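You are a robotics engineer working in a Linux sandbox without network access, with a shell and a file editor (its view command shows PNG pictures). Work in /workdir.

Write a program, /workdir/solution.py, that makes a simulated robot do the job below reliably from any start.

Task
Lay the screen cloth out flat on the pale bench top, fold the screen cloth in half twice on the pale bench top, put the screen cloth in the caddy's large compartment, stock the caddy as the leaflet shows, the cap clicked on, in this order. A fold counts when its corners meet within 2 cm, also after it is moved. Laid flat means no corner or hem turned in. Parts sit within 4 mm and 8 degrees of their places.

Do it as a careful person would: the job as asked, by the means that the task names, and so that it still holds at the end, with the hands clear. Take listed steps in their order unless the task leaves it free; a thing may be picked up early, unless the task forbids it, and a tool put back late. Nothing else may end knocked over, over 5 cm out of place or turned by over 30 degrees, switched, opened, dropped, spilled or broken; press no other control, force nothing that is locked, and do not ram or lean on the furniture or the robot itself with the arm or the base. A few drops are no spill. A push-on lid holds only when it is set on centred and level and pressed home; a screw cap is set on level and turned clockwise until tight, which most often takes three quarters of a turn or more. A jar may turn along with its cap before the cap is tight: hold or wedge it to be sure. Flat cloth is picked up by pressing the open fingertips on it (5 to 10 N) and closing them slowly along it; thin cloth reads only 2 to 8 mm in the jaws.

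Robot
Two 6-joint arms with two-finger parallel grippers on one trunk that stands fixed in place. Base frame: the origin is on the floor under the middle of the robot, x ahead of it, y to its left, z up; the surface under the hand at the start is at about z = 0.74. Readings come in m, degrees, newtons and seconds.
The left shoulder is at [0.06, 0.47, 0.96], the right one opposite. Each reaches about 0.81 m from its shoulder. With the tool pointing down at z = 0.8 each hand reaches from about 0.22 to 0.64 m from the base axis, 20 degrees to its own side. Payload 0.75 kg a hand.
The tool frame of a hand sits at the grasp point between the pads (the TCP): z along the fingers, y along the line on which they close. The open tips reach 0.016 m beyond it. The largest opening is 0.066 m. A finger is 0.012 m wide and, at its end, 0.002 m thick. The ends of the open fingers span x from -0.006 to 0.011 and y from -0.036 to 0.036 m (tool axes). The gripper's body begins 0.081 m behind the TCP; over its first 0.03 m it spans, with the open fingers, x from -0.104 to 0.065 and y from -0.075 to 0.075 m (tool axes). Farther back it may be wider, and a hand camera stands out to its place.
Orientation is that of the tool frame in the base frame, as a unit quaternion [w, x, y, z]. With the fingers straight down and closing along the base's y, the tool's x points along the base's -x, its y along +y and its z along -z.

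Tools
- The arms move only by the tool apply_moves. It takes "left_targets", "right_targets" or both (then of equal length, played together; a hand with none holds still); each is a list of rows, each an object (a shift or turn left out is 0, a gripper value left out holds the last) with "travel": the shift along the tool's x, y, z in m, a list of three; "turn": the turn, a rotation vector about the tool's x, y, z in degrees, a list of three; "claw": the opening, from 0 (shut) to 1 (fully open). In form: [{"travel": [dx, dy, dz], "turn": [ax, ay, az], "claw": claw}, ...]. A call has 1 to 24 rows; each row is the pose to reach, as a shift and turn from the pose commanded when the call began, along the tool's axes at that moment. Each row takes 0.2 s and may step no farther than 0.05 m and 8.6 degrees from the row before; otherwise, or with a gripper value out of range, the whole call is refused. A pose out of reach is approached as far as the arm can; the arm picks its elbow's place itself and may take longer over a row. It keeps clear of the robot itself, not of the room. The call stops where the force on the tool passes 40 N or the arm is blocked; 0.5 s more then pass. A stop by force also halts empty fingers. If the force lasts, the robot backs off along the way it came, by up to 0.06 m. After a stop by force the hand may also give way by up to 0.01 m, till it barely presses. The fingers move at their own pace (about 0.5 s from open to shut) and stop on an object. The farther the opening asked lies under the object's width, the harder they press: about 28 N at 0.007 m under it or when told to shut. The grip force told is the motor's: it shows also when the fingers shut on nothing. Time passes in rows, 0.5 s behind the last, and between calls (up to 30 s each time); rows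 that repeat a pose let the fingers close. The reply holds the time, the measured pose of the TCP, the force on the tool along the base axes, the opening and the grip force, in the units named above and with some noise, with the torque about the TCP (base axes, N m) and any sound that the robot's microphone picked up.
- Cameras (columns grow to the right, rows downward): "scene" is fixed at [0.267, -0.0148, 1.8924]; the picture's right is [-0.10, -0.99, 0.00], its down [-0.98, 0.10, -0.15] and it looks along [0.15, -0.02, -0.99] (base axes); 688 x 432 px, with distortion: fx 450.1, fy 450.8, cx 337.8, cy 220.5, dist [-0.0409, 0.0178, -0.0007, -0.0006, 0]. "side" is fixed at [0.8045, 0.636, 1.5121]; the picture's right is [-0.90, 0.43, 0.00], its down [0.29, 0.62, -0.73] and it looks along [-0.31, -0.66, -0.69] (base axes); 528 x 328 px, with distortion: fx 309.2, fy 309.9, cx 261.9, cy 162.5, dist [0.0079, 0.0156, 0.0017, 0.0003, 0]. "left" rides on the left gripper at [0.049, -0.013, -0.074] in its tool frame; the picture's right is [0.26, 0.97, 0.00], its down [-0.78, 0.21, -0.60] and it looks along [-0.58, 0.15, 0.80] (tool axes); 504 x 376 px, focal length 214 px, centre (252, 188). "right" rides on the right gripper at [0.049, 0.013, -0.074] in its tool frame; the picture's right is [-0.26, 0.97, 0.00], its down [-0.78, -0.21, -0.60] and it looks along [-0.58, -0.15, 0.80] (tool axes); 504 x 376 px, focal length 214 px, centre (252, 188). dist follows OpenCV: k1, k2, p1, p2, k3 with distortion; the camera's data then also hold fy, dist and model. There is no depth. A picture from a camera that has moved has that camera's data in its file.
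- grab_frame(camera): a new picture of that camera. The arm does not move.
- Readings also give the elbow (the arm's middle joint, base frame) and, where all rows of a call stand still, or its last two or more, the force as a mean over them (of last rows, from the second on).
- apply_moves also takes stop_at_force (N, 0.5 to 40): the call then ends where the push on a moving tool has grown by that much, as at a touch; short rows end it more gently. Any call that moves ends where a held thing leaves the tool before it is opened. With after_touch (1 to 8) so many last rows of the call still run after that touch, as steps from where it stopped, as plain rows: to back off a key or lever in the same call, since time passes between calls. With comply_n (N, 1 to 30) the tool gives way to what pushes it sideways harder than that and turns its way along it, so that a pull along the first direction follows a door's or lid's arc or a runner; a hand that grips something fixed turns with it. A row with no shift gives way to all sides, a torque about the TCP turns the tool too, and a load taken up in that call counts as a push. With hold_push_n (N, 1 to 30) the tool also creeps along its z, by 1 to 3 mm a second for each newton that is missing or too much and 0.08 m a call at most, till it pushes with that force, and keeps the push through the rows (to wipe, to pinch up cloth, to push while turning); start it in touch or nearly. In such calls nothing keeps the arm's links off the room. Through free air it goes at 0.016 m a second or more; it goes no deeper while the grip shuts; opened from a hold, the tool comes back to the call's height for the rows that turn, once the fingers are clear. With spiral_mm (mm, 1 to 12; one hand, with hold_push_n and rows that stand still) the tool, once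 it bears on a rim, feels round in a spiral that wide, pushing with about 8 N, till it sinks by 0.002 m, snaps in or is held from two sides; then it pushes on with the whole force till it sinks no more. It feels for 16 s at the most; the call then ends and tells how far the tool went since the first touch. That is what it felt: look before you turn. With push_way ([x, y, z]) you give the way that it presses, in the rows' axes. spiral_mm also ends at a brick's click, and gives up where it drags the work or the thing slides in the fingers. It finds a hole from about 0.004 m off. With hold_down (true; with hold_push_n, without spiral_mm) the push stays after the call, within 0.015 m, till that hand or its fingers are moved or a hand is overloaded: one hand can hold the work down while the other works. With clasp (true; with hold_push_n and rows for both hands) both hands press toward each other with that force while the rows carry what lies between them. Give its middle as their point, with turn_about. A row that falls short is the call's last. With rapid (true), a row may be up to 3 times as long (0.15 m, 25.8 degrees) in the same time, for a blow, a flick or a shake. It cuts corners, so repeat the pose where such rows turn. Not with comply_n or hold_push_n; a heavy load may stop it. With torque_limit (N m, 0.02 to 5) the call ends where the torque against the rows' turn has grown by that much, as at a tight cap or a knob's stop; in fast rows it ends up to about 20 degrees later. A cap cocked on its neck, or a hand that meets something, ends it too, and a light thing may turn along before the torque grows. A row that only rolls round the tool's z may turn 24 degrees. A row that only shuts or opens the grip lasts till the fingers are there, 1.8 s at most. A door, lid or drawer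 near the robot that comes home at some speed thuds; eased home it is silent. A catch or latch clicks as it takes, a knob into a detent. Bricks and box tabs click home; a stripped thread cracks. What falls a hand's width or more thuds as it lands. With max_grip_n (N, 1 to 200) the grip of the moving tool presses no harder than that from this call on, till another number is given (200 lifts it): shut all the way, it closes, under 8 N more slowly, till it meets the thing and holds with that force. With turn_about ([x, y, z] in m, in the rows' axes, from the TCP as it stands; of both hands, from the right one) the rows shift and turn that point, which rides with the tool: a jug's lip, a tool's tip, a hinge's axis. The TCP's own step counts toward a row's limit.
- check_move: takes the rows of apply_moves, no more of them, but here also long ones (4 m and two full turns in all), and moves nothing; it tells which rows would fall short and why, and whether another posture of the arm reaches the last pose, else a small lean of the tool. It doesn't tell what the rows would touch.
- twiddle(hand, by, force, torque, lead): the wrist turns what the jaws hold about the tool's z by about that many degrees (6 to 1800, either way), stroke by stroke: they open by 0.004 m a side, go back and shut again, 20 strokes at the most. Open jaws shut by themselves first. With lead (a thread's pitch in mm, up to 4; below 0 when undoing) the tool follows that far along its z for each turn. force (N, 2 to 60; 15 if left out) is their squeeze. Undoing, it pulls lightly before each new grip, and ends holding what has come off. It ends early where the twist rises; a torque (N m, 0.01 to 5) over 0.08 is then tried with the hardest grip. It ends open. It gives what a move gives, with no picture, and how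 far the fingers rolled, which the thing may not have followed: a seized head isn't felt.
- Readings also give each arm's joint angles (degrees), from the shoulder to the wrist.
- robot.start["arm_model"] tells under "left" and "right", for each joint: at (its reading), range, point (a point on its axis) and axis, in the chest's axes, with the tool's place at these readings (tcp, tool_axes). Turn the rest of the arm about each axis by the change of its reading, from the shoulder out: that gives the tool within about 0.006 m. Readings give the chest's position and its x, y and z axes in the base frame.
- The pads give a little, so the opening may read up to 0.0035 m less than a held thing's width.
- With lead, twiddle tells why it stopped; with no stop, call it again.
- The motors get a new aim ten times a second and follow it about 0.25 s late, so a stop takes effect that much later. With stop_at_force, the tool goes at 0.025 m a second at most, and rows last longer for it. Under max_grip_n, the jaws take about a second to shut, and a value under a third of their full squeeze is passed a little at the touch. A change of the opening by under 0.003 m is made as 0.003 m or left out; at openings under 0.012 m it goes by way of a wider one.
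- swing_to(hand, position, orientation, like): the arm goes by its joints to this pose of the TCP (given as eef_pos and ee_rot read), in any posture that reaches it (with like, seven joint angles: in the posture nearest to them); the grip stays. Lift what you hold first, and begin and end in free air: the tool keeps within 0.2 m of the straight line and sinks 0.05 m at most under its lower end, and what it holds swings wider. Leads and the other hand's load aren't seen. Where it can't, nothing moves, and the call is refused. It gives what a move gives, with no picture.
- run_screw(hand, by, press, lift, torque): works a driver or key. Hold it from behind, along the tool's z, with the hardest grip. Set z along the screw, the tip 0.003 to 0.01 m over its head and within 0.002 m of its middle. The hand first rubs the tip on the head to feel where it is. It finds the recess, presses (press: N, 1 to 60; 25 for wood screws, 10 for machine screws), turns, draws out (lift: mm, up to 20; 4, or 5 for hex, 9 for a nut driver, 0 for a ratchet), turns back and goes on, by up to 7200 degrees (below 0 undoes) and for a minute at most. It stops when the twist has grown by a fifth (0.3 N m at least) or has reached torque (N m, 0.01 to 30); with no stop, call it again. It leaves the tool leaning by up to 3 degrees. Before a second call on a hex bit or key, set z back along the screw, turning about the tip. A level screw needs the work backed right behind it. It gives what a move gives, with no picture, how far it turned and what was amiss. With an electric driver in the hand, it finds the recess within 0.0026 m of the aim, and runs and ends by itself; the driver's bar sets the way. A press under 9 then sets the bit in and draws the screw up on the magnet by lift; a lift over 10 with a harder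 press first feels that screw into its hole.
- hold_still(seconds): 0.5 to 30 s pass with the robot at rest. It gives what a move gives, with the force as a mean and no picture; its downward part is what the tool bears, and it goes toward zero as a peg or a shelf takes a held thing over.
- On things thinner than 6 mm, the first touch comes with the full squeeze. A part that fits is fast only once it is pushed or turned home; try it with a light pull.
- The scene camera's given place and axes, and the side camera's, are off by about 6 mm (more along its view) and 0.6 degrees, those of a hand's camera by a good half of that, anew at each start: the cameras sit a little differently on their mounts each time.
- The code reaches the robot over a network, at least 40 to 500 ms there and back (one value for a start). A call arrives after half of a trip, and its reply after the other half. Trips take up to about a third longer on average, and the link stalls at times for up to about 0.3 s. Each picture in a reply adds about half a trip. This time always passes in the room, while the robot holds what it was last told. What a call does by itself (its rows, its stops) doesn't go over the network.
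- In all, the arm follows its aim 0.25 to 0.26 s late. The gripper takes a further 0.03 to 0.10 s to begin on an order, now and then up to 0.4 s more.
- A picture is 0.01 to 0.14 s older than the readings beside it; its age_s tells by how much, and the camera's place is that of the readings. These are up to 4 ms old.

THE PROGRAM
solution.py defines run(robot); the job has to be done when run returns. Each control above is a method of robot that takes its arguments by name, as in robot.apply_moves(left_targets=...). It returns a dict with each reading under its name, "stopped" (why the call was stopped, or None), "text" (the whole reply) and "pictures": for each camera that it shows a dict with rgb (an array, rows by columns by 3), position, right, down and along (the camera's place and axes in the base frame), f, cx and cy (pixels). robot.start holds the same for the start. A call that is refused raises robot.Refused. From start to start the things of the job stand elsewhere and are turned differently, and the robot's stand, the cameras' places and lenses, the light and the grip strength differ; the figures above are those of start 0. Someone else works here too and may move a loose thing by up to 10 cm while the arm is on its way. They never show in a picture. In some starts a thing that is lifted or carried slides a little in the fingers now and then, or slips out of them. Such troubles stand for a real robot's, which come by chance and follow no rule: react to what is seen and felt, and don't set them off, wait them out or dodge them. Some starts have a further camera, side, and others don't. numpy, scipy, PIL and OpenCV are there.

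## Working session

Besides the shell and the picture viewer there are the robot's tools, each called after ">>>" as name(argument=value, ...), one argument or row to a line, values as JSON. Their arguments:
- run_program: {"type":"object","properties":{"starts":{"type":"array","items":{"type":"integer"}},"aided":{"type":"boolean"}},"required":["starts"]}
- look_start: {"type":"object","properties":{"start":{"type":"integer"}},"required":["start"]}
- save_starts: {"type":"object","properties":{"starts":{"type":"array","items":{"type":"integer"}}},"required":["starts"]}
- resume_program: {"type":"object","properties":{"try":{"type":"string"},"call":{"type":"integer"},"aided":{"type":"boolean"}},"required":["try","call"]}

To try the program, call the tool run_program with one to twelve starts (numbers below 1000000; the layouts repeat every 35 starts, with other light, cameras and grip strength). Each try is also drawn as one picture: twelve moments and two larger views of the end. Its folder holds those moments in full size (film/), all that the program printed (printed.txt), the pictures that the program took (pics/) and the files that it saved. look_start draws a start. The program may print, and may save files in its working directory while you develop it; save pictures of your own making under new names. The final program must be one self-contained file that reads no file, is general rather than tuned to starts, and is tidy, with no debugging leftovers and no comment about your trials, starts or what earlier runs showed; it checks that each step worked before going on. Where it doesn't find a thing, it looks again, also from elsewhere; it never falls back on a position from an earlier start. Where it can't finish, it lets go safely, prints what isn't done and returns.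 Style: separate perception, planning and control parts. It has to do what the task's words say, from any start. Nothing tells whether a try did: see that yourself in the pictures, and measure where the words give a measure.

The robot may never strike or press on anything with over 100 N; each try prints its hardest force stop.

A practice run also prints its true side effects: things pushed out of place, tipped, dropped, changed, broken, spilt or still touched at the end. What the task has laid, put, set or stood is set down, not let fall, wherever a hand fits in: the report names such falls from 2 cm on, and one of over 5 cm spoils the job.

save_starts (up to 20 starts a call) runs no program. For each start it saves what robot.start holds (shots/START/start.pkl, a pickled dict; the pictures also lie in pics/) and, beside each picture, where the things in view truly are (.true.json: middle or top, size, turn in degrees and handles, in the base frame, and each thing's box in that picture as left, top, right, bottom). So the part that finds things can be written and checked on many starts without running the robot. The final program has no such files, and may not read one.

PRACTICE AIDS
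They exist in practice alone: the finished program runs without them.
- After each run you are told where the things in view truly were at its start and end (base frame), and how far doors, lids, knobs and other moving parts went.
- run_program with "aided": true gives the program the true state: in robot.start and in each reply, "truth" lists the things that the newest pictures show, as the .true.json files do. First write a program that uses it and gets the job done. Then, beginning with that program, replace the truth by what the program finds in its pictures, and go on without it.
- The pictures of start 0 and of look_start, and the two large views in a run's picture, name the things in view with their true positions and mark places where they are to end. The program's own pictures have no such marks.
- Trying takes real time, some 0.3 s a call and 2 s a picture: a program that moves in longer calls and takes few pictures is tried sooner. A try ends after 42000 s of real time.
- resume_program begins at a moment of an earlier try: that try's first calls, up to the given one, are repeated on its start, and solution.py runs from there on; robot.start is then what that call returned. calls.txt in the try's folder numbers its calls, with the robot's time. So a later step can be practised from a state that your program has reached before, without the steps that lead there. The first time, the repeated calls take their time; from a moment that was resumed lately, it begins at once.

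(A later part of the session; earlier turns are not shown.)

```bash
cd /workdir; cat src/51_cloth_skills.py src/33_plan_cloth.py
```

```text
# ======================================================================================
# Control: pinching, stretching and laying the cloth
# ======================================================================================

CLOTH_HELD = 0.0009               # shut fingers read less than this when they are empty
LET_GO = 0.032                    # at a smaller opening the cloth clings to the fingers


class Mishap(Exception):
    """Something went wrong that a fresh look and another try may mend."""


def follow(rig, paths, **options):
    """Follow paths with hands that hold the cloth."""
    stopped = rig.play(paths, **options)["stopped"]
    if stopped or any(rig.arms[side].width < CLOTH_HELD for side in paths):
        raise Mishap(f"the cloth is not in the fingers, or the hand was stopped: {stopped}")


def resting_rows(pose, count):
    """Rows that all but stand still, so that the fingers move at the rows' pace."""
    return [pose.shifted(UP * 0.0002 * (row % 2)) for row in range(count)]


def pinch(rig, grips, press=0.004, rows=8):
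    """Press the open fingertips on the cloth, close them slowly, and lift a little."""
    over = {side: reaching(rig.arms[side].errors, at_height(grip.place, SAFE_Z), grip.yaw, grip.tilt) for side, grip in grips.items()}
    rig.travel(over, openings={side: grip.opening for side, grip in grips.items()})
    stopped = rig.glide({side: grip.above(0.018) for side, grip in grips.items()}, 0.2, max_grip_n=200)["stopped"]
    if stopped or any(length(rig.arms[side].pose.tip - rig.arms[side].goal.tip) > 0.012 for side in grips):
        raise Mishap("a hand met something on its way to the cloth")
    paths = {side: [grip.above(height) for height in np.linspace(0.018, -press, 6)[1:]] + resting_rows(grip.above(-press), rows + 5)
             for side, grip in grips.items()}
    stopped = rig.play(paths, {side: np.r_[[grip.opening] * 6, np.linspace(grip.opening, 0, rows + 1)] for side, grip in grips.items()})["stopped"]
    log('pinched', {side: (mm(grip.place), round(grip.yaw), grip.tilt, rig.arms[side].width, mm(rig.arms[side].pose.tip - grip.above(0).tip), round(float(rig.arms[side].force[2]))) for side, grip in grips.items()})  #D
    if stopped:
        raise Mishap(f"the pinch was stopped: {stopped}")
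    follow(rig, {side: straight(rig.arms[side].goal, grip.above(0.035), count=4) for side, grip in grips.items()})


def stretch(rig, key, twists):
    """Draw the hands apart till the cloth between them is taut; give the bar's key then."""
    gap = lambda: length(rig.arms["left"].pose.tip - rig.arms["right"].pose.tip)
    while key[4] < 0.42:
        wider = key + [0, 0, 0, 0, 0.014]
        paths = bar_paths(rig.errors, [key, wider], twists)
        if paths is None:
            break
        follow(rig, paths)
        key = wider
        if key[4] - gap() > 0.006:
            break
    log('taut', mm(gap()), mm(key[4]), [rig.arms[side].width for side in SIDES])  #D
    return np.r_[key[:4], gap() - 0.004]


def smooth_out(rig, sides, rows=8):
    """Open the fingers while they bear lightly on the bench, which takes the ridge out of the cloth."""
    down = {side: Pose.with_tip(at_height(rig.arms[side].goal.tip, BENCH_Z - 0.001), rig.arms[side].goal.axes) for side in sides}
    rig.glide(down, speed=0.05)
    rig.play({side: resting_rows(pose, rows + 2) for side, pose in down.items()},
             {side: np.linspace(0, 0.04, rows + 1)[1:] for side in sides})


def release(rig, sides):
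    """Let go of the cloth and lift the hands clear of it; give the places where they were."""
    places = np.array([rig.arms[side].pose.tip[:2] for side in sides])
    if any(rig.arms[side].opening < LET_GO for side in sides):
        rig.grip({side: LET_GO for side in sides}, rows=2)
    rig.glide({side: rig.arms[side].goal.shifted(UP * 0.05) for side in sides}, speed=0.12)
    return places


def put_down_anyhow(rig, bench):
    """After a mishap, lower whatever of the cloth is still held on to the bench and let go."""
    for side in SIDES:
        if not rig.arms[side].in_step:
            rig.resume(side)
    held = [side for side in SIDES if rig.arms[side].opening < 0.01 and rig.arms[side].width > CLOTH_HELD]
    if len(held) == 1 and rig.arms[held[0]].pose.tip[2] > SAFE_Z:
        arm = rig.arms[held[0]]
        rig.stow(*(side for side in SIDES if side not in held))
        place = bench.work_area().middle + [-0.05, 0.05 - 0.06 * MIRROR[arm.side]]
        yaw = heading(place - SHOULDER[arm.side][:2])
        rig.travel({arm.side: reaching(arm.errors, at_height(place, arm.pose.tip[2]), yaw)})
        rig.move(arm.side, reaching(arm.errors, at_height(place, BENCH_Z + 0.05), yaw))
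    elif held:
        rig.glide({side: rig.arms[side].goal.shifted(UP * min(BENCH_Z + 0.05 - rig.arms[side].goal.tip[2], 0)) for side in held})
    rig.grip({side: 0.05 for side in SIDES}, rows=2)


# ======================================================================================
# Planning: spreading the cloth
# ======================================================================================

HEM_GAP = CLOTH_SIDE - 0.024      # between two pinches at the ends of a hem
TOWARDS = {180 + turn: (turn / 25) ** 2 for turn in range(-40, 41, 10)}
AWAY = {turn: (turn / 25) ** 2 for turn in range(-40, 41, 10)}


def tip_spot(cloth, tip, ridge, slack, inset=0.027):
    return Spot(cloth.points[tip] - inset * cloth.outward(tip), ridge, slack)


def hem_spots(cloth, tips):
    """Spots by two tips. At a square corner the pinch lies close to the side, clear of the hem between them."""
    ends = cloth.points[list(tips)]
    along = unit(ends[1] - ends[0])
    inward = np.array([-along[1], along[0]]) * np.sign(np.cross(np.r_[along, 0], np.r_[cloth.middle - ends[0], 0])[2])
    spots = []
    for tip, end, way in zip(tips, ends, (along, -along)):
        spot, square = tip_spot(cloth, tip, heading(along), 75), end + 0.013 * way + 0.023 * inward
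        spots.append(replace(spot, place=square) if cloth.depth(square)[0] > 0.009 else spot)
    return spots


def tip_doubt(cloth, tip):
    """What speaks against a tip of the outline being one of the cloth's corners."""
    near, far = cloth.angles(0.018)[tip], cloth.angles(0.045)[tip]
    return (max(near - 105, 0) / 18) ** 2 + (max(far - 100, 0) / 22) ** 2


def tip_pairs(cloth, last_held):
    """Pairs of tips with what speaks against them: the ends of a hem are best, opposite corners next."""
    pairs = []
    for tips in itertools.combinations(cloth.tips()[:8], 2):
        ends = cloth.points[list(tips)]
        span = length(ends[1] - ends[0])
        hem = ((span - 0.287) / (0.022 if span > 0.287 else 0.04)) ** 2 + min((cloth.bulge(*tips) / 0.025) ** 2, 2.5)
        again = len(last_held) == 2 and cdist(ends, last_held).min(1).max() < 0.06
        cost = min(hem, 3.5 + ((span - 0.4) / 0.07) ** 2) + sum(tip_doubt(cloth, tip) for tip in tips)
        pairs.append((cost + 3 * again, tips, again))
    return sorted(pairs, key=lambda pair: pair[0])


def plan_two_hands(errors, bench, last_held):
    """The best two pinches for stretching the cloth, and whether they are the last ones over again; or None."""
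    cloth, solids, best = bench.cloth, bench.solids(), (8.0, None)
    for cost, tips, again in tip_pairs(cloth, last_held):
        for order in (tips, tips[::-1]) if cost < best[0] else ():
            for grips in itertools.islice(pinch_pairs(errors, hem_spots(cloth, order), solids), 6):
                total = cost + 0.3 * sum(grip.cost for grip in grips.values())
                if total < best[0] and paths_clear(raising_bar(errors, bench, grips)[0], solids):
                    best = total, (grips, again)
    log('pairs', [(round(float(c), 1), mm(cloth.points[t[0]]), mm(cloth.points[t[1]])) for c, t, a in tip_pairs(cloth, last_held)[:3]], 'best %.1f' % best[0])  #D
    return best[1]


def raising_bar(errors, bench, grips):
    """Paths that lift the cloth by two pinches and bring it before the robot, and the bar's key there."""
    key, twists = bar_between(grips, 0.035)
    top = np.array([bench.corner[0] / 2 + 0.31, bench.work_area().middle[1] / 2 + 0.05, BENCH_Z + 0.34, -90, key[4]])
    halfway = np.r_[0.6 * key[:2] + 0.2 * (bench.cloth.middle + top[:2]), BENCH_Z + 0.2, key[3:]]
    return bar_paths(errors, [key, halfway, top], twists), top


def plan_bar_lay(errors, bench, key, twists, hang, ways, shape, last=0.008):
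    """Paths that take a cloth that hangs from two hands down to the bench; None if there are none."""
    for end, way in lay_sites(bench, SIDES, key[4], hang, ways, shape)[:30]:
        keys = trail_keys(end, way, hang, wrap(way, 180) - 90, key[4], last=last)
        over = np.r_[keys[0, :2], max(keys[0, 2], min(key[2], keys[0, 2] + 0.03)), keys[0, 3:]]
        paths = bar_paths(errors, [key, over, *keys], twists)
        if paths_clear(paths, bench.solids()):
            log('site', mm(end), way, 'hang', hang)  #D
            return paths
    return None


def sheet_shape(gap, hang, ahead=0.02):
    """The outline of a cloth that trails behind a bar: a triangle behind a long bar, else a rectangle."""
    half = gap / 2 + 0.012
    back = 0.03 if gap > 0.33 else half
    return [(ahead, half), (-hang, back), (-hang, -back), (ahead, -half)]


def plan_one_hand(errors, bench, last_held, tries):
    """A pinch at a tip, and a path that lets the cloth hang from it and lays it out as a strip; or None."""
    cloth, solids, options = bench.cloth, bench.solids(), []
    tips = cloth.tips(widest=170)
    for tip, side in itertools.product(tips[:8], SIDES):
        spot = tip_spot(cloth, tip, heading(cloth.outward(tip)) + 90, 90, 0.025 + 0.006 * min(tries, 3))
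        held_before = len(last_held) and length(last_held - spot.place).min() < 0.04
        merit = length(cloth.points[tip] - cloth.middle) / 0.05 - tip_doubt(cloth, tip) - 3 * held_before
        options += [(0.3 * grip.cost - merit, side, grip) for grip in pinches(errors[side], spot, solids)[:3]]
    hang = 0.385
    for _, side, grip in sorted(options, key=lambda option: option[0]):
        ways = {-MIRROR[side] * way: ((way - 70) / 25) ** 2 for way in range(30, 101, 10)}
        for end, way in lay_sites(bench, [side], 0, hang, ways, [(0.02, 0), (-0.25, 0.07), (-hang, 0), (-0.25, -0.07)])[:12]:
            top = at_height(cloth.middle, BENCH_Z + hang + 0.13)
            yaw = heading(end - SHOULDER[side][:2]) if abs(wrap(grip.yaw - heading(top - SHOULDER[side]))) < 100 else grip.yaw
            keys = trail_keys(end, way, hang, yaw, 0, last=0.012)
            rising = [grip.key(0.035), [*(grip.place + top[:2]) / 2, BENCH_Z + 0.17, grip.yaw, 0], [*top, yaw, 0],
                      [*(keys[0, :2] + top[:2]) / 2, top[2] - 0.02, yaw, 0]]
            paths = {side: hand_path(errors[side], filled_in([*rising, *keys]))}
            if paths_clear(paths, solids):
                log('strip', side, mm(grip.place), round(grip.yaw), grip.tilt, mm(end), way)  #D
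                return {side: grip}, paths
    return None
```

```bash
cd /workdir; cat src/31_plan_hands.py src/22_cloth_view.py
```

```text
# ======================================================================================
# Planning: pinches, and ways for one or two hands that hold the cloth
# ======================================================================================

PINCH_OPENING = 0.035
ROW_STEP = 0.03
WRIST_REACH = 0.592


def lean_to_reach(side, tips, hand=HAND + TIP[2], reach=WRIST_REACH):
    """How far the fingers must lean away from the shoulder to bring their tips to these points; 180 out of reach."""
    way = np.asarray(tips) - SHOULDER[side]
    share = (length(way) ** 2 + hand ** 2 - reach ** 2) / (2 * hand * length(way))
    lean = np.degrees(np.arctan2(way[..., 2], length(way[..., :2])) + np.arcsin(np.clip(share, -1, 1)))
    return np.where(share < 0.99, lean, 180.0)


def reaching(errors, tip, yaw, tilt=0.0):
    """A pose with the fingers tilted towards the heading yaw, and leaning outwards no more than they must; or None."""
    radial = rot_z(heading(tip - SHOULDER[errors.side]))
    axes = radial.T @ hand_axes(yaw, tilt)
    out, across, up = axes[:, 2] * (HAND + TIP[2])
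    least = lean_to_reach(errors.side, tip, np.hypot(out, up), np.sqrt(WRIST_REACH ** 2 - across ** 2))
    for lean in np.arange(max(least - np.degrees(np.arctan2(out, -up)), 0), 95, 2.0):
        pose = Pose.with_tip(tip, radial @ rot_y(-lean) @ axes)
        if reach_left(errors, pose) > 1.5:
            return pose
    return None


def level_tilt(side, tip, yaw):
    """The least tilt with which level fingertips reach a point; 0 if there is none."""
    tilts = np.array(sorted(range(-32, 42, 2), key=abs))
    wrists = [Pose.with_tip(tip, hand_axes(yaw, tilt)).point([0, 0, -HAND]) for tilt in tilts]
    return float(tilts[np.argmax(length(np.array(wrists) - SHOULDER[side]) < WRIST_REACH)])


def filled_in(keys, turning=6.0):
    """Rows from key to key; a key is x, y, z, a heading, and anything else that changes evenly."""
    keys = np.array(keys, float)
    counts = np.maximum(length(np.diff(keys[:, :3], axis=0)) / ROW_STEP, abs(np.diff(keys[:, 3])) / turning).astype(int) + 1
    return np.vstack([np.linspace(a, b, count + 1)[1:] for a, b, count in zip(keys, keys[1:], counts)])


def hand_path(errors, rows):
    """Poses for rows of x, y, z, yaw and tilt; None if one is out of reach."""
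    path = []
    for row in rows:
        path.append(reaching(errors, np.array(row[:3]), *row[3:]))
        if path[-1] is None:
            return None
    return path


def bar_tip(side, key):
    """Where a hand's tips are for a key of the bar: the middle, heading and length of the line from left to right."""
    return np.r_[key[:2] + MIRROR[side] * key[4] / 2 * direction(key[3]), key[2]]


def bar_paths(errors, keys, twists):
    """Poses of both hands for keys of the bar. Near the bench the fingertips are level, where they can be."""
    paths = {}
    tilts = [[level_tilt(side, bar_tip(side, key), key[3] + twists[side]) * (key[2] < BENCH_Z + 0.05) for side in SIDES]
             for key in np.array(keys)]
    rows = filled_in(np.c_[keys, tilts])
    for i, side in enumerate(SIDES):
        paths[side] = hand_path(errors[side], [[*bar_tip(side, row), row[3] + twists[side], row[5 + i]] for row in rows])
        if paths[side] is None:
            return None
    return paths


def paths_clear(paths, solids, margin=0.003):
    """Whether there are paths, and hands with shut fingers keep clear of each other and of the solids on them."""
    if paths is None or None in paths.values():
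        return False
    some = {side: path[::-2] for side, path in paths.items()}
    return (all(clearance(hand_balls(pose, 0.004), solids) > margin for path in some.values() for pose in path)
            and (len(some) == 1 or paths_apart(some) > 0.008))


@dataclass
class Spot:
    """A place on the cloth to pinch. The fingers raise a ridge with this heading, give or take the slack."""
    place: np.ndarray
    ridge: float
    slack: float = 30.0
    opening: float = PINCH_OPENING


@dataclass
class Pinch:
    """A way to pinch a spot with both fingertips on the bench."""
    place: np.ndarray
    yaw: float
    tilt: float
    opening: float
    cost: float = 0.0

    def above(self, height):
        """The pose with the fingertips' lowest edge so high over the bench."""
        lowest = 0.005 * abs(np.sin(np.radians(self.tilt)))
        return Pose.with_tip(at_height(self.place, BENCH_Z + height + lowest), hand_axes(self.yaw, self.tilt))

    def key(self, height):
        return [*self.place, BENCH_Z + height, self.yaw, self.tilt]

    def possible(self, errors, solids):
        return (all(reach_left(errors, self.above(height)) > 1 for height in (-0.004, 0.035))
                and reaching(errors, at_height(self.place, SAFE_Z), self.yaw, self.tilt) is not None
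                and all(clearance(hand_balls(self.above(height), self.opening + 0.004), solids) > 0.003
                        for height in (0, 0.03, 0.07)))


def pinches(errors, spot, solids):
    """The ways for one hand to pinch a spot, best first."""
    found, radial = [], heading(spot.place - SHOULDER[errors.side][:2])
    if lean_to_reach(errors.side, at_height(spot.place, BENCH_Z)) > 42:
        return found
    for flip, off in itertools.product((0, 180), np.arange(-90, 90, 15.0)):
        yaw = radial + wrap(spot.ridge + flip + off - radial)
        least = level_tilt(errors.side, at_height(spot.place, BENCH_Z), yaw)
        for tilt in (least, least + np.copysign(12, least)) if abs(off) <= spot.slack else ():
            option = Pinch(spot.place, yaw, tilt, spot.opening, (off / 40) ** 2 + (tilt / 35) ** 2 + ((yaw - radial) / 200) ** 2)
            if abs(tilt) < 42 and option.possible(errors, solids):
                found.append(option)
                break
    return sorted(found, key=lambda option: option.cost)


def pinch_pairs(errors, spots, solids):
    """The ways to pinch two spots, the first with the left hand, best first."""
    left = pinches(errors["left"], spots[0], solids)
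    right = pinches(errors["right"], spots[1], solids) if left else []
    for pair in sorted(itertools.product(left, right), key=lambda pair: pair[0].cost + pair[1].cost):
        if arms_apart({side: option.above(0) for side, option in zip(SIDES, pair)}) > 0.015:
            yield dict(zip(SIDES, pair))


def bar_between(grips, height=0.0):
    """The key of the bar between two pinches, and each hand's yaw against it."""
    left, right = (grips[side].place for side in SIDES)
    way = -90 + wrap(heading(right - left) + 90)
    return np.r_[(left + right) / 2, BENCH_Z + height, way, length(right - left)], {side: grips[side].yaw - way for side in SIDES}


def trail(hang, end=0.008):
    """Ways back from the end, and heights, along which a hanging cloth first grazes the bench and is then paid out."""
    return np.array([(hang + 0.045, hang + 0.01), (hang - 0.015, hang - 0.01), (0.02, end + 0.017), (0.0, end)])


def trail_keys(end, way, hang, *rest, last=0.008):
    """Keys that lay a hanging cloth down behind fingertips that travel towards the heading way."""
    return np.array([[*(end - back * direction(way)), BENCH_Z + height, *rest] for back, height in trail(hang, last)])


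def lay_sites(bench, sides, gap, hang, ways, shape):
    """Ends and headings for laying the cloth down, best first. The shape is its outline about the end: (ahead, left)."""
    grid = Grid(bench.place(0.02, 0.84), bench.place(0.42, 0.26), 0.0125)
    ends, solids, sites = grid.xy.reshape(-1, 2), [bench.tray, bench.caddy, *bench.standing()], []
    outline = resampled(np.array(shape), 0.03)
    for way, cost in ways.items():
        cloth = ends[:, None] + outline @ rot_z(way)[:2, :2].T
        room = np.min([solid.beside(cloth) - 0.06 * (solid.top > CARRY_Z) for solid in solids]
                      + [cloth[..., 0] - bench.corner[0] + 0.008, bench.corner[0] + 0.46 - cloth[..., 0]], axis=(0, 2))
        cost = cost + (np.maximum(0.022 - room, 0) / 0.012) ** 2
        for side, (back, height) in itertools.product(sides, trail(hang)[[0, 3]]):
            tips = ends - back * direction(way) + [0, -MIRROR[side] * gap / 2] @ rot_z(wrap(way, 180))[:2, :2].T
            lean = np.maximum(lean_to_reach(side, np.c_[tips, np.full(len(tips), BENCH_Z + height)]), 0)
            cost = cost + (lean / (25 if back == 0 else 60)) ** 2 + 50 * (lean > (42 if back == 0 else 90))
            cost = cost + (np.maximum(tips[:, 0] - bench.corner[0] - 0.44, 0) / 0.01) ** 2 + (np.maximum(0.26 - tips[:, 0], 0) / 0.02) ** 2
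        sites += [(cost[i], ends[i], way) for i in np.argsort(cost)[:40:5]]
    return [(end, way) for cost, end, way in sorted(sites, key=lambda site: site[0])]


# ======================================================================================
# Perception: the cloth's outline
# ======================================================================================

CLOTH_SIDE = 0.294
CLOTH_Z = BENCH_Z + 0.002


def yellowness(view):
    """How much less blue than the bench top each warm pixel is: 0 on the wood, up to 0.6 on the cloth."""
    if "yellow" not in view.cache:
        tint = tints(view)
        warm = (tint[..., 0] > -0.16) & (tint[..., 0] < 0.24) & (tint[..., 2] > -1.3)
        view.cache["yellow"] = (1 - np.exp(-tint[..., 1])) * warm
    return view.cache["yellow"]


def cloth_mask(view, grid, z=CLOTH_Z):
    """The cloth on a map. Its sheen makes some folds pale, so the border is set by the yellow next to it."""
    yellow = remap(yellowness(view), grid.pixels(view, z))
    pixel = (view.pose.place[2] - z) / view.focal[0] / grid.cell
    rough = yellow > 0.13
    mask = shrink(rough, 2.2 * pixel) | (rough & (yellow > 0.5 * cv2.dilate(yellow, disc(2.5 * pixel))))
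    return grow(shrink(mask, 0.002 / grid.cell), 0.002 / grid.cell), yellow


def polygon_area(points):
    x, y = points.T
    return 0.5 * float(x @ np.roll(y, -1) - y @ np.roll(x, -1))


def resampled(ring, step):
    """Evenly spaced points along a closed line."""
    ring = np.vstack([ring, ring[:1]])
    way = np.r_[0, np.cumsum(length(np.diff(ring, axis=0)))]
    marks = np.linspace(0, way[-1], max(int(way[-1] / step), 8), endpoint=False)
    return np.stack([np.interp(marks, way, ring[:, k]) for k in range(2)], -1)


class Outline:
    """The cloth's outline on the bench, anticlockwise."""
    STEP = 0.002

    def __init__(self, points):
        self.points = resampled(points if polygon_area(points) > 0 else points[::-1], self.STEP)
        self.area = polygon_area(self.points)
        moments = cv2.moments(self.points.astype(np.float32) * 1000)
        self.middle = np.array([moments["m10"], moments["m01"]]) / moments["m00"] / 1000

    def along(self, index, way):
        """The point so far along the outline from the point with that index."""
        return self.points[(index + int(round(way / self.STEP))) % len(self.points)]

    def nearest(self, point):
        return int(length(self.points - point[:2]).argmin())

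    def depth(self, points):
        """How far inside the outline each point lies; negative outside."""
        ring = (self.points * 1000).astype(np.float32)
        return np.array([cv2.pointPolygonTest(ring, (float(x), float(y)), True)
                         for x, y in np.atleast_2d(points)[:, :2] * 1000]) / 1000

    def angles(self, span):
        """The inner angle at each point, between the points span before and behind it."""
        index = np.arange(len(self.points))
        back, ahead = self.along(index, -span) - self.points, self.along(index, span) - self.points
        return np.degrees(np.arctan2(ahead[:, 0] * back[:, 1] - ahead[:, 1] * back[:, 0], (back * ahead).sum(1))) % 360

    def tips(self, span=0.03, widest=135):
        """The indices of the outline's sharp points, sharpest first."""
        angles, reach = self.angles(span), int(span / self.STEP)
        around_each = np.min([np.roll(angles, shift) for shift in range(-reach, reach + 1)], axis=0)
        return sorted(np.flatnonzero((angles <= around_each) & (angles < widest)), key=lambda i: angles[i])

    def outward(self, index, span=0.03):
        """The direction in which the outline points at a tip, or faces on an edge."""
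        chord = unit(self.points[index] - self.along(index, -span)) + unit(self.along(index, span) - self.points[index])
        return unit([chord[1], -chord[0]])

    def bulge(self, first, second):
        """How far the outline strays from the straight line between two of its points, on the straighter side."""
        low, high = sorted((first, second))
        along = unit(self.points[high] - self.points[low])
        off = abs((self.points - self.points[low]) @ [-along[1], along[0]])
        return float(min(off[low:high + 1].max(), np.r_[off[high:], off[:low + 1]].max()))

    def corners(self):
        """The indices of the four points that lie farthest into the corners of the smallest box round the outline."""
        angle = cv2.minAreaRect(self.points.astype(np.float32) * 1000)[2]
        return [int((self.points @ direction(angle + 45 + 90 * k)).argmax()) for k in range(4)]

    def sides(self):
        """The lengths of the sides between those corners, and how far the outline strays from each."""
        corners = self.corners()
        pairs = list(zip(corners, corners[1:] + corners[:1]))
        return np.array([(length(self.points[a] - self.points[b]), self.bulge(a, b)) for a, b in pairs]).T


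def lies_flat(cloth):
    """Whether the outline is that of the whole square, with all its corners and hems out."""
    lengths, bulges = cloth.sides()
    return (cloth.area > 0.93 * CLOTH_SIDE ** 2 and lengths.min() > CLOTH_SIDE - 0.02 and bulges.max() < 0.012
            and cloth.angles(0.018)[cloth.corners()].max() < 112)


def see_cloth(view, floor_at, z=CLOTH_Z):
    """The outline of the largest yellow patch on the bench, or None."""
    grid = Grid(np.array([0.1, -0.75]), np.array([0.9, 0.65]), 0.001)
    mask, yellow = cloth_mask(view, grid, z)
    patches = [patch for patch in blobs(mask, smallest=6000)
               if np.percentile(yellow[patch], 90) > 0.25 and (floor_at(grid.xy[patch]) > 0).mean() > 0.6]
    if not patches:
        return None
    ring = max(cv2.findContours(patches[0].astype(np.uint8), cv2.RETR_EXTERNAL, cv2.CHAIN_APPROX_NONE)[0], key=len)
    return Outline(grid.place(ring[:, 0, ::-1].astype(float)))
```

```bash
cd /workdir; cat src/50_control.py src/62_part_jobs.py src/60_setup.py
```

```text
# ======================================================================================
# Control: soft arms that follow true poses
# ======================================================================================

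ROW_TIME, ROWS_PER_CALL = 0.2, 24
ROW_SHIFT, ROW_TURN = 0.048, 8.2


def quaternion(axes):
    x, y, z, w = Rotation.from_matrix(axes).as_quat()
    return [float(w), float(x), float(y), float(z)]


def eased(count):
    """Shares of a way after each of count rows, with a soft start and stop."""
    t = np.arange(1, count + 1) / count
    return t - 0.6 * np.sin(2 * np.pi * t) / (2 * np.pi)


def rows_needed(start, goal, speed):
    turn = np.degrees(length(turn_vector(start.axes.T @ goal.axes)))
    return int(np.ceil(1.6 * max(length(goal.place - start.place) / (speed * ROW_TIME), turn / 7.0, 0.6)))


def straight(start, goal, speed=0.15, count=None):
    """Poses that take the fingertips along a straight line."""
    turn = turn_vector(start.axes.T @ goal.axes)
    return [Pose.with_tip(start.tip + t * (goal.tip - start.tip), start.axes @ turn_matrix(t * turn))
            for t in eased(count or rows_needed(start, goal, speed))]


def around(side, start, goal, speed=0.2):
    """Poses that take the hand round its shoulder, never twisting the wrist past its stop."""
    def coordinates(pose):
        reach = pose.place - SHOULDER[side]
        axes = rot_z(-heading(reach)) @ pose.axes
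        axis = np.cross(-UP, axes[:, 2])
        lean = unit(axis) * np.arctan2(length(axis), -axes[2, 2])
        twist = heading((turn_matrix(-lean) @ axes @ FINGERS_DOWN)[:, 0])
        return np.r_[heading(reach), length(reach[:2]), reach[2], twist, lean]

    def pose_at(c):
        return Pose(SHOULDER[side] + at_height(c[1] * direction(c[0]), c[2]),
                    rot_z(c[0]) @ turn_matrix(c[4:]) @ rot_z(c[3]) @ FINGERS_DOWN)

    first, change = coordinates(start), coordinates(goal) - coordinates(start)
    fine = [pose_at(first + t * change) for t in np.linspace(0, 1, 9)]
    count = int(np.ceil(sum(rows_needed(a, b, speed) - 0.5 for a, b in zip(fine, fine[1:]))))
    return [pose_at(first + t * change) for t in eased(count)]


class Arm:
    """One arm: its errors, where it was told to be, and where the motors say it is."""

    def __init__(self, side):
        self.side, self.errors = side, ArmErrors(side)
        self.joints = self.command = self.aim = None
        self.way, self.trim = np.ones(6), np.zeros(6)
        self.width = self.opening = FULL_OPENING
        self.force, self.in_step = np.zeros(3), False

    def update(self, reply):
        w, x, y, z = reply[self.side + "_ee_rot"]
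        read = Pose(np.array(reply[self.side + "_eef_pos"]), Rotation.from_quat([x, y, z, w]).as_matrix())
        self.joints, self.width = inverse(self.side, read), reply[self.side + "_gripper_width"]
        self.force = np.array(reply.get(self.side + "_mean force", reply[self.side + "_contact_force"]))

    @property
    def pose(self):
        return self.errors.true_pose(self.joints)

    @property
    def goal(self):
        return self.errors.true_pose(self.aim)

    def lag(self):
        """By how much each joint stays off its command, from weight and from friction."""
        shoulder, elbow, wrist = gravity_levers(self.aim)
        sag = np.array([0, 3.0 * shoulder, 1.6 * elbow, 0, 1.2 * wrist, 0])
        friction = np.array([0.13, 0.17 + 1.7 * shoulder, 0.45, 0.08, 0.2, 0.18])
        return sag - friction * self.way + self.trim

    def command_for(self, pose):
        """Take aim at a true pose and give the pose to command for it."""
        aim = self.errors.motor_angles(pose)
        self.way = np.clip(self.way + (aim - self.aim) / 0.08, -1, 1)
        self.aim = aim
        return forward(self.side, aim - self.lag())

    def lost_command(self):
        """After a stop, the commanded pose is the measured one."""
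        self.aim, self.way, self.in_step = self.joints.copy(), np.zeros(6), False
        self.command = forward(self.side, self.aim)


class Rig:
    """The robot: moves in true poses, and pictures with true camera poses."""

    def __init__(self, robot):
        self.robot, self.arms = robot, {side: Arm(side) for side in SIDES}
        self.scene_pose, self.reply, self.heard = None, None, ""
        self.take(robot.start)
        for arm in self.arms.values():
            arm.lost_command()

    def take(self, reply):
        self.reply, self.heard = reply, self.heard + str(reply.get("heard") or "")
        for arm in self.arms.values():
            arm.update(reply)
        return reply

    @property
    def errors(self):
        return {side: arm.errors for side, arm in self.arms.items()}

    def swing(self, side, pose):
        """Go to a pose through free air; this also makes the commanded pose known exactly."""
        arm = self.arms[side]
        arm.trim, arm.in_step = np.zeros(6), True
        arm.command = arm.command_for(pose)
        reply = self.take(self.robot.swing_to(hand=side, position=arm.command.place.tolist(),
                                              orientation=quaternion(arm.command.axes)))
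        if reply["stopped"]:
            arm.lost_command()

    def play(self, paths, openings=None, **options):
        """Follow a list of true poses with each hand named; openings gives widths, one or one a row."""
        openings = openings or {}
        count = max([len(path) for path in paths.values()] + [np.size(widths) for widths in openings.values()])
        padded = lambda items: list(items) + [items[-1]] * (count - len(items))
        sides = [side for side in SIDES if side in paths or side in openings]
        commands = {side: [self.arms[side].command_for(pose) for pose in padded(paths[side])] if side in paths
                    else [self.arms[side].command] * count for side in sides}
        widths = {side: padded(np.atleast_1d(openings[side])) for side in openings}
        steps, last = [], {side: self.arms[side].command for side in sides}
        for i in range(count):
            pieces = max(self.pieces(last[side], commands[side][i]) for side in sides)
            for k in range(1, pieces + 1):
                steps.append({side: (self.between(last[side], commands[side][i], k / pieces),
                                     widths[side][i] if side in widths else None) for side in sides})
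            last = {side: commands[side][i] for side in sides}
        size = int(np.ceil(len(steps) / np.ceil(len(steps) / ROWS_PER_CALL)))
        for first in range(0, len(steps), size):
            chunk = steps[first:first + size]
            rows = {side + "_targets": [self.row(self.arms[side], *step[side]) for step in chunk] for side in sides}
            reply = self.take(self.robot.apply_moves(**rows, **options))
            for side in sides:
                self.arms[side].command, width = chunk[-1][side]
                if width is not None:
                    self.arms[side].opening = width
                if reply["stopped"]:
                    self.arms[side].lost_command()
            if reply["stopped"]:
                break
        return reply

    @staticmethod
    def pieces(start, goal):
        turn = np.degrees(length(turn_vector(start.axes.T @ goal.axes)))
        return int(max(length(goal.place - start.place) / ROW_SHIFT, turn / ROW_TURN)) + 1

    @staticmethod
    def between(start, goal, share):
        return Pose(start.place + share * (goal.place - start.place),
                    start.axes @ turn_matrix(share * turn_vector(start.axes.T @ goal.axes)))

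    @staticmethod
    def row(arm, pose, width):
        row = {"travel": arm.command.local(pose.place).tolist(),
               "turn": np.degrees(turn_vector(arm.command.axes.T @ pose.axes)).tolist()}
        if width is not None:
            row["claw"] = float(np.clip(width / FULL_OPENING, 0, 1))
        return row

    def move(self, side, *poses, speed=0.15, opening=None, **options):
        """Go straight through the poses, one after the other."""
        stations = [self.arms[side].goal, *poses]
        path = [pose for a, b in zip(stations, stations[1:]) for pose in straight(a, b, speed)]
        return self.play({side: path}, None if opening is None else {side: opening}, **options)

    def glide(self, goals, speed=0.15, openings=None, **options):
        """Take each hand named straight to its goal, all in the same time."""
        count = max(rows_needed(self.arms[side].goal, goal, speed) for side, goal in goals.items())
        return self.play({side: straight(self.arms[side].goal, goal, count=count) for side, goal in goals.items()},
                         openings, **options)

    def travel(self, goals, speed=0.25, openings=None):
        """Take each hand named round its shoulder to its goal, clear of the other arm."""
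        paths = transit({side: arm.goal for side, arm in self.arms.items()}, goals, speed)
        if paths is None:
            for side in SIDES:
                self.play({side: around(side, self.arms[side].goal, stowed(side), speed)})
            paths = transit({side: arm.goal for side, arm in self.arms.items()}, goals, speed)
        if paths is None:
            raise Trouble("the arms are in each other's way")
        return self.play(paths, openings)

    def resume(self, side):
        """After a stop or a move that fell short, make the commanded pose known again."""
        self.swing(side, self.arms[side].pose.shifted(UP * 0.01))

    def withdraw(self, side):
        """Draw the hand back along its fingers to a safe height."""
        arm = self.arms[side]
        if arm.pose.tip[2] < SAFE_Z - 0.018:
            self.move(side, drawn_back(arm.goal))
        if not arm.in_step or length(arm.pose.tip - arm.goal.tip) > 0.006:
            self.resume(side)
            if arm.pose.tip[2] < SAFE_Z - 0.018:
                self.move(side, drawn_back(arm.goal))

    def stow(self, *sides):
        for side in sides:
            self.withdraw(side)
        away = [side for side in sides if length(self.arms[side].goal.place - stowed(side).place) > 0.02]
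        if away:
            self.travel({side: stowed(side) for side in away}, speed=0.3)

    def fetch(self, side, pose, opening):
        """Bring one empty hand to a pose in free air, with the other out of the way."""
        self.stow(*(other for other in SIDES if other != side))
        self.withdraw(side)
        self.travel({side: pose}, openings={side: opening})
        self.withdraw(side)

    def settle(self, side, tolerance=0.001, tries=3):
        """In free air, trim the command until the hand is at its goal."""
        arm = self.arms[side]
        for _ in range(tries):
            if length(arm.pose.tip - arm.goal.tip) < tolerance:
                break
            error = arm.aim - arm.joints
            turned = (error * arm.way < 0) & (abs(error) > 0.1)
            arm.trim -= np.where(turned, 0.0, error * (abs(error) > 0.03))
            arm.way = np.where(turned, np.sign(error), arm.way)
            self.play({side: [arm.goal] * 2})

    def ease_down(self, side, pose):
        """Come down to a pose in free air by small steps, trimming the command after each."""
        arm = self.arms[side]
        for height in (0.007, 0.0035, 0.0):
            self.play({side: straight(arm.goal, pose.shifted(UP * height), speed=0.04) + [pose.shifted(UP * height)]})
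            arm.trim -= np.clip(0.8 * (arm.aim - arm.joints), -0.4, 0.4)

    def grip(self, openings, rows=3, **options):
        """Take the fingers of each hand named to a width, evenly over some rows."""
        widths = {side: np.linspace(self.arms[side].width, width, rows + 1)[1:] for side, width in openings.items()}
        return self.play({}, widths, **options)

    def look(self, camera, frames=1):
        pictures = [self.robot.grab_frame(camera=camera)["pictures"][camera] for _ in range(frames)]
        view = View({**pictures[-1], "rgb": np.mean([picture["rgb"] for picture in pictures], axis=0, dtype=np.float32)})
        if camera in SIDES:
            axes = view.pose.axes @ CAMERA_AXES[camera].T
            view.joints = inverse(camera, Pose(view.pose.place - axes @ CAMERA_PLACE[camera], axes))
            arm = self.arms[camera]
            view.pose, view.hidden = arm.errors.camera_pose(view.joints), finger_mask(view, arm.errors.camera_on_hand(), arm.width)
        elif self.scene_pose is not None:
            view.pose = self.scene_pose
        return view


# ======================================================================================
# The job: clearing room and stocking the caddy
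# ======================================================================================

SEARCH_POSES = [("left", 5, 0.33), ("left", 5, 0.5), ("left", 35, 0.5), ("left", 45, 0.34),
                ("right", 55, 0.4), ("right", 35, 0.5), ("right", 5, 0.42), ("right", -15, 0.3)]


def survey(rig, bench):
    """Look at the whole bench with the arms out of the way."""
    rig.stow(*SIDES)
    scene = rig.look("scene", 2)
    bench.update(scene)
    return scene


def locate(rig, bench, part):
    """Where a part is; if that is not known, look for it from above and then with the hands' cameras."""
    if part not in bench.loose:
        survey(rig, bench)
    for side, azimuth, reach in SEARCH_POSES:
        if part not in bench.loose:
            rig.fetch(side, polar_pose(side, azimuth, reach, 0.97), FULL_OPENING)
            bench.update_from_hand(rig.look(side), part)
    if part not in bench.loose:
        raise Trouble(f"the {part.name} cannot be found")
    return bench.loose[part]


def handle(rig, bench, part, plan, finish):
    """Take a part and finish with it as told. After a mishap, stand it somewhere if it is still held."""
    handler = Handler(rig, bench, part, plan)
    try:
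        handler.take()
        finish(handler)
        return True
    except Mishap as mishap:
        log('MISHAP', mishap)  #D
        bench.failed[part].append(plan)
        rescue(handler)
        return False


def rescue(handler):
    """Stand a held part on a free spot close by; failing that, lower it where it is."""
    errors, part = handler.arm.errors, handler.part
    try:
        if handler.held and handler.view:
            here = handler.held.carried(handler.grip, handler.arm.goal).foot
            handler.go_to(handler.arm.goal.shifted(UP * max(OVER_CADDY_Z - here[2], 0.035 * (part is CAP))))
            for spot in free_spots(handler.bench, part, [], lambda spots: length(spots - here[:2])):
                for _, yaw in grasps(errors, spot, handler.plan.lean, narrow_opening(part), handler.bench.solids()):
                    handler.plan = replace(handler.plan, put_yaw=yaw)
                    if can_turn(errors, handler.arm.goal, handler.pose_for(at_height(spot.foot, CARRY_Z))):
                        return handler.set_down(spot.foot)
    except Mishap as mishap:
        log('MISHAP in rescue', mishap)  #D
    try:
        if handler.held:
            handler.lower(handler.arm.pose.tip[2] - BENCH_Z)
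    except Mishap:
        pass
    handler.let_go()


def shift_part(rig, bench, part, keep_out, cost):
    """Bring a part to the cheapest free spot that a hand can reach; False if there is no way."""
    plan = plan_shift(rig.errors, bench, locate(rig, bench, part), keep_out, cost)
    if plan:
        handle(rig, bench, part, plan, Handler.stand_up if plan.goal.standing else Handler.lay_down)
    return plan is not None


def make_way(rig, bench, part, keep_out):
    """Move the nearest neighbour of a part that no hand can get at."""
    here = bench.loose[part].middle[:2]
    apart = {other: length(sighting.middle[:2] - here) for other, sighting in bench.loose.items() if other is not part}
    return any(shift_part(rig, bench, other, keep_out + [Solid(here, 0, radius=0.17)], lambda spots: length(spots - here))
               for other in sorted(apart, key=lambda other: (other is BRUSH, apart[other])) if apart[other] < 0.16)


def clear_room(rig, bench):
    """Stand the parts aside that are in the way of the work on the cloth; give the last picture of the bench."""
    left_out = []
    for _ in range(12):
        scene = survey(rig, bench)
        in_way = [part for part in bench.in_the_way() if part not in left_out]
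        if not in_way:
            break
        part = max(in_way, key=lambda part: bench.loose[part].middle[1])
        here, keep_out = bench.loose[part].middle[:2], [bench.work_area(0.09)]
        if not shift_part(rig, bench, part, keep_out, lambda spots: length(spots - here) - spots[:, 1]):
            left_out.append(part)
    return scene


def stock_part(rig, bench, part):
    """Put one part in its place, by way of the middle of the bench if the right hand cannot reach it."""
    relay = lambda spots: length(spots - [bench.corner[0] + 0.14, -0.06])
    for _ in range(12):
        survey(rig, bench)
        sighting, rig.heard = locate(rig, bench, part), ""
        plan = sighting.standing and plan_transfer(rig.errors["right"], bench, sighting, [bench.seat(part)], bench.failed[part])
        if plan and plan.cost < 8:
            if handle(rig, bench, part, plan, Handler.put_on_bottle if part is CAP else Handler.seat):
                seen = bench.in_seat(rig.look("right"), part)
                if seen:
                    bench.seated.append(part)
                    return click_cap(rig, seen) if part is CAP else None
        elif not shift_part(rig, bench, part, [], relay) and not make_way(rig, bench, part, []):
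            raise Trouble(f"no hand can get at the {part.name}")
    raise Trouble(f"the {part.name} could not be put in its place")


def click_cap(rig, cap):
    if "snap" not in rig.heard and not any(press_cap(rig, cap.at(CAP.height)) for _ in range(3)):
        raise Trouble("the cap does not click on")


# ======================================================================================
# The job: getting ready
# ======================================================================================

SURVEY_POSES = {        # azimuth, reach, height, lean, twist
    "left": [(58, 0.42, 0.97, 0, -20), (48, 0.54, 0.95, 0, 30), (45, 0.62, 0.94, 25, -30), (35, 0.48, 0.94, -10, -60),
             (20, 0.42, 0.94, 0, 60), (25, 0.32, 0.95, 10, 0), (60, 0.56, 0.94, 20, -70), (38, 0.46, 0.98, -15, 70)],
    "right": [(50, 0.40, 0.97, 0, -20), (48, 0.54, 0.95, 0, 30), (45, 0.62, 0.94, 25, -30), (28, 0.52, 0.92, -10, -50),
              (10, 0.50, 0.92, 0, 60), (25, 0.32, 0.92, 10, 0), (30, 0.56, 0.90, 15, -70), (35, 0.44, 0.96, -15, 70)]}


def get_ready(rig):
    """Clear the scene camera's view and calibrate the cameras and arms on the bench top."""
    for side in SIDES:
        here = rig.arms[side].pose
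        rig.swing(side, Pose(at_height(here.place, max(here.place[2], 1.0)), hand_axes(0)))
    rig.travel({side: stowed(side) for side in SIDES}, openings={side: FULL_OPENING for side in SIDES})
    scene, views = rig.look("scene", 3), {side: [] for side in SIDES}
    given = scene.pose
    for attempt in range(2):
        for side in SIDES:
            for azimuth, reach, z, lean, twist in SURVEY_POSES[side]:
                rig.travel({side: polar_pose(side, azimuth - 6 * attempt, reach - 0.04 * attempt, z, lean, twist)})
                views[side].append(rig.look(side))
            rig.travel({side: stowed(side)})
        scene.pose, errors = given, {side: ArmErrors(side) for side in SIDES}
        misfit = calibrate(scene, views, errors)
        if misfit < 6:
            rig.scene_pose = scene.pose
            for side in SIDES:
                rig.arms[side].errors = errors[side]
            return scene
    raise Trouble("the cameras could not be calibrated on the bench top")
```

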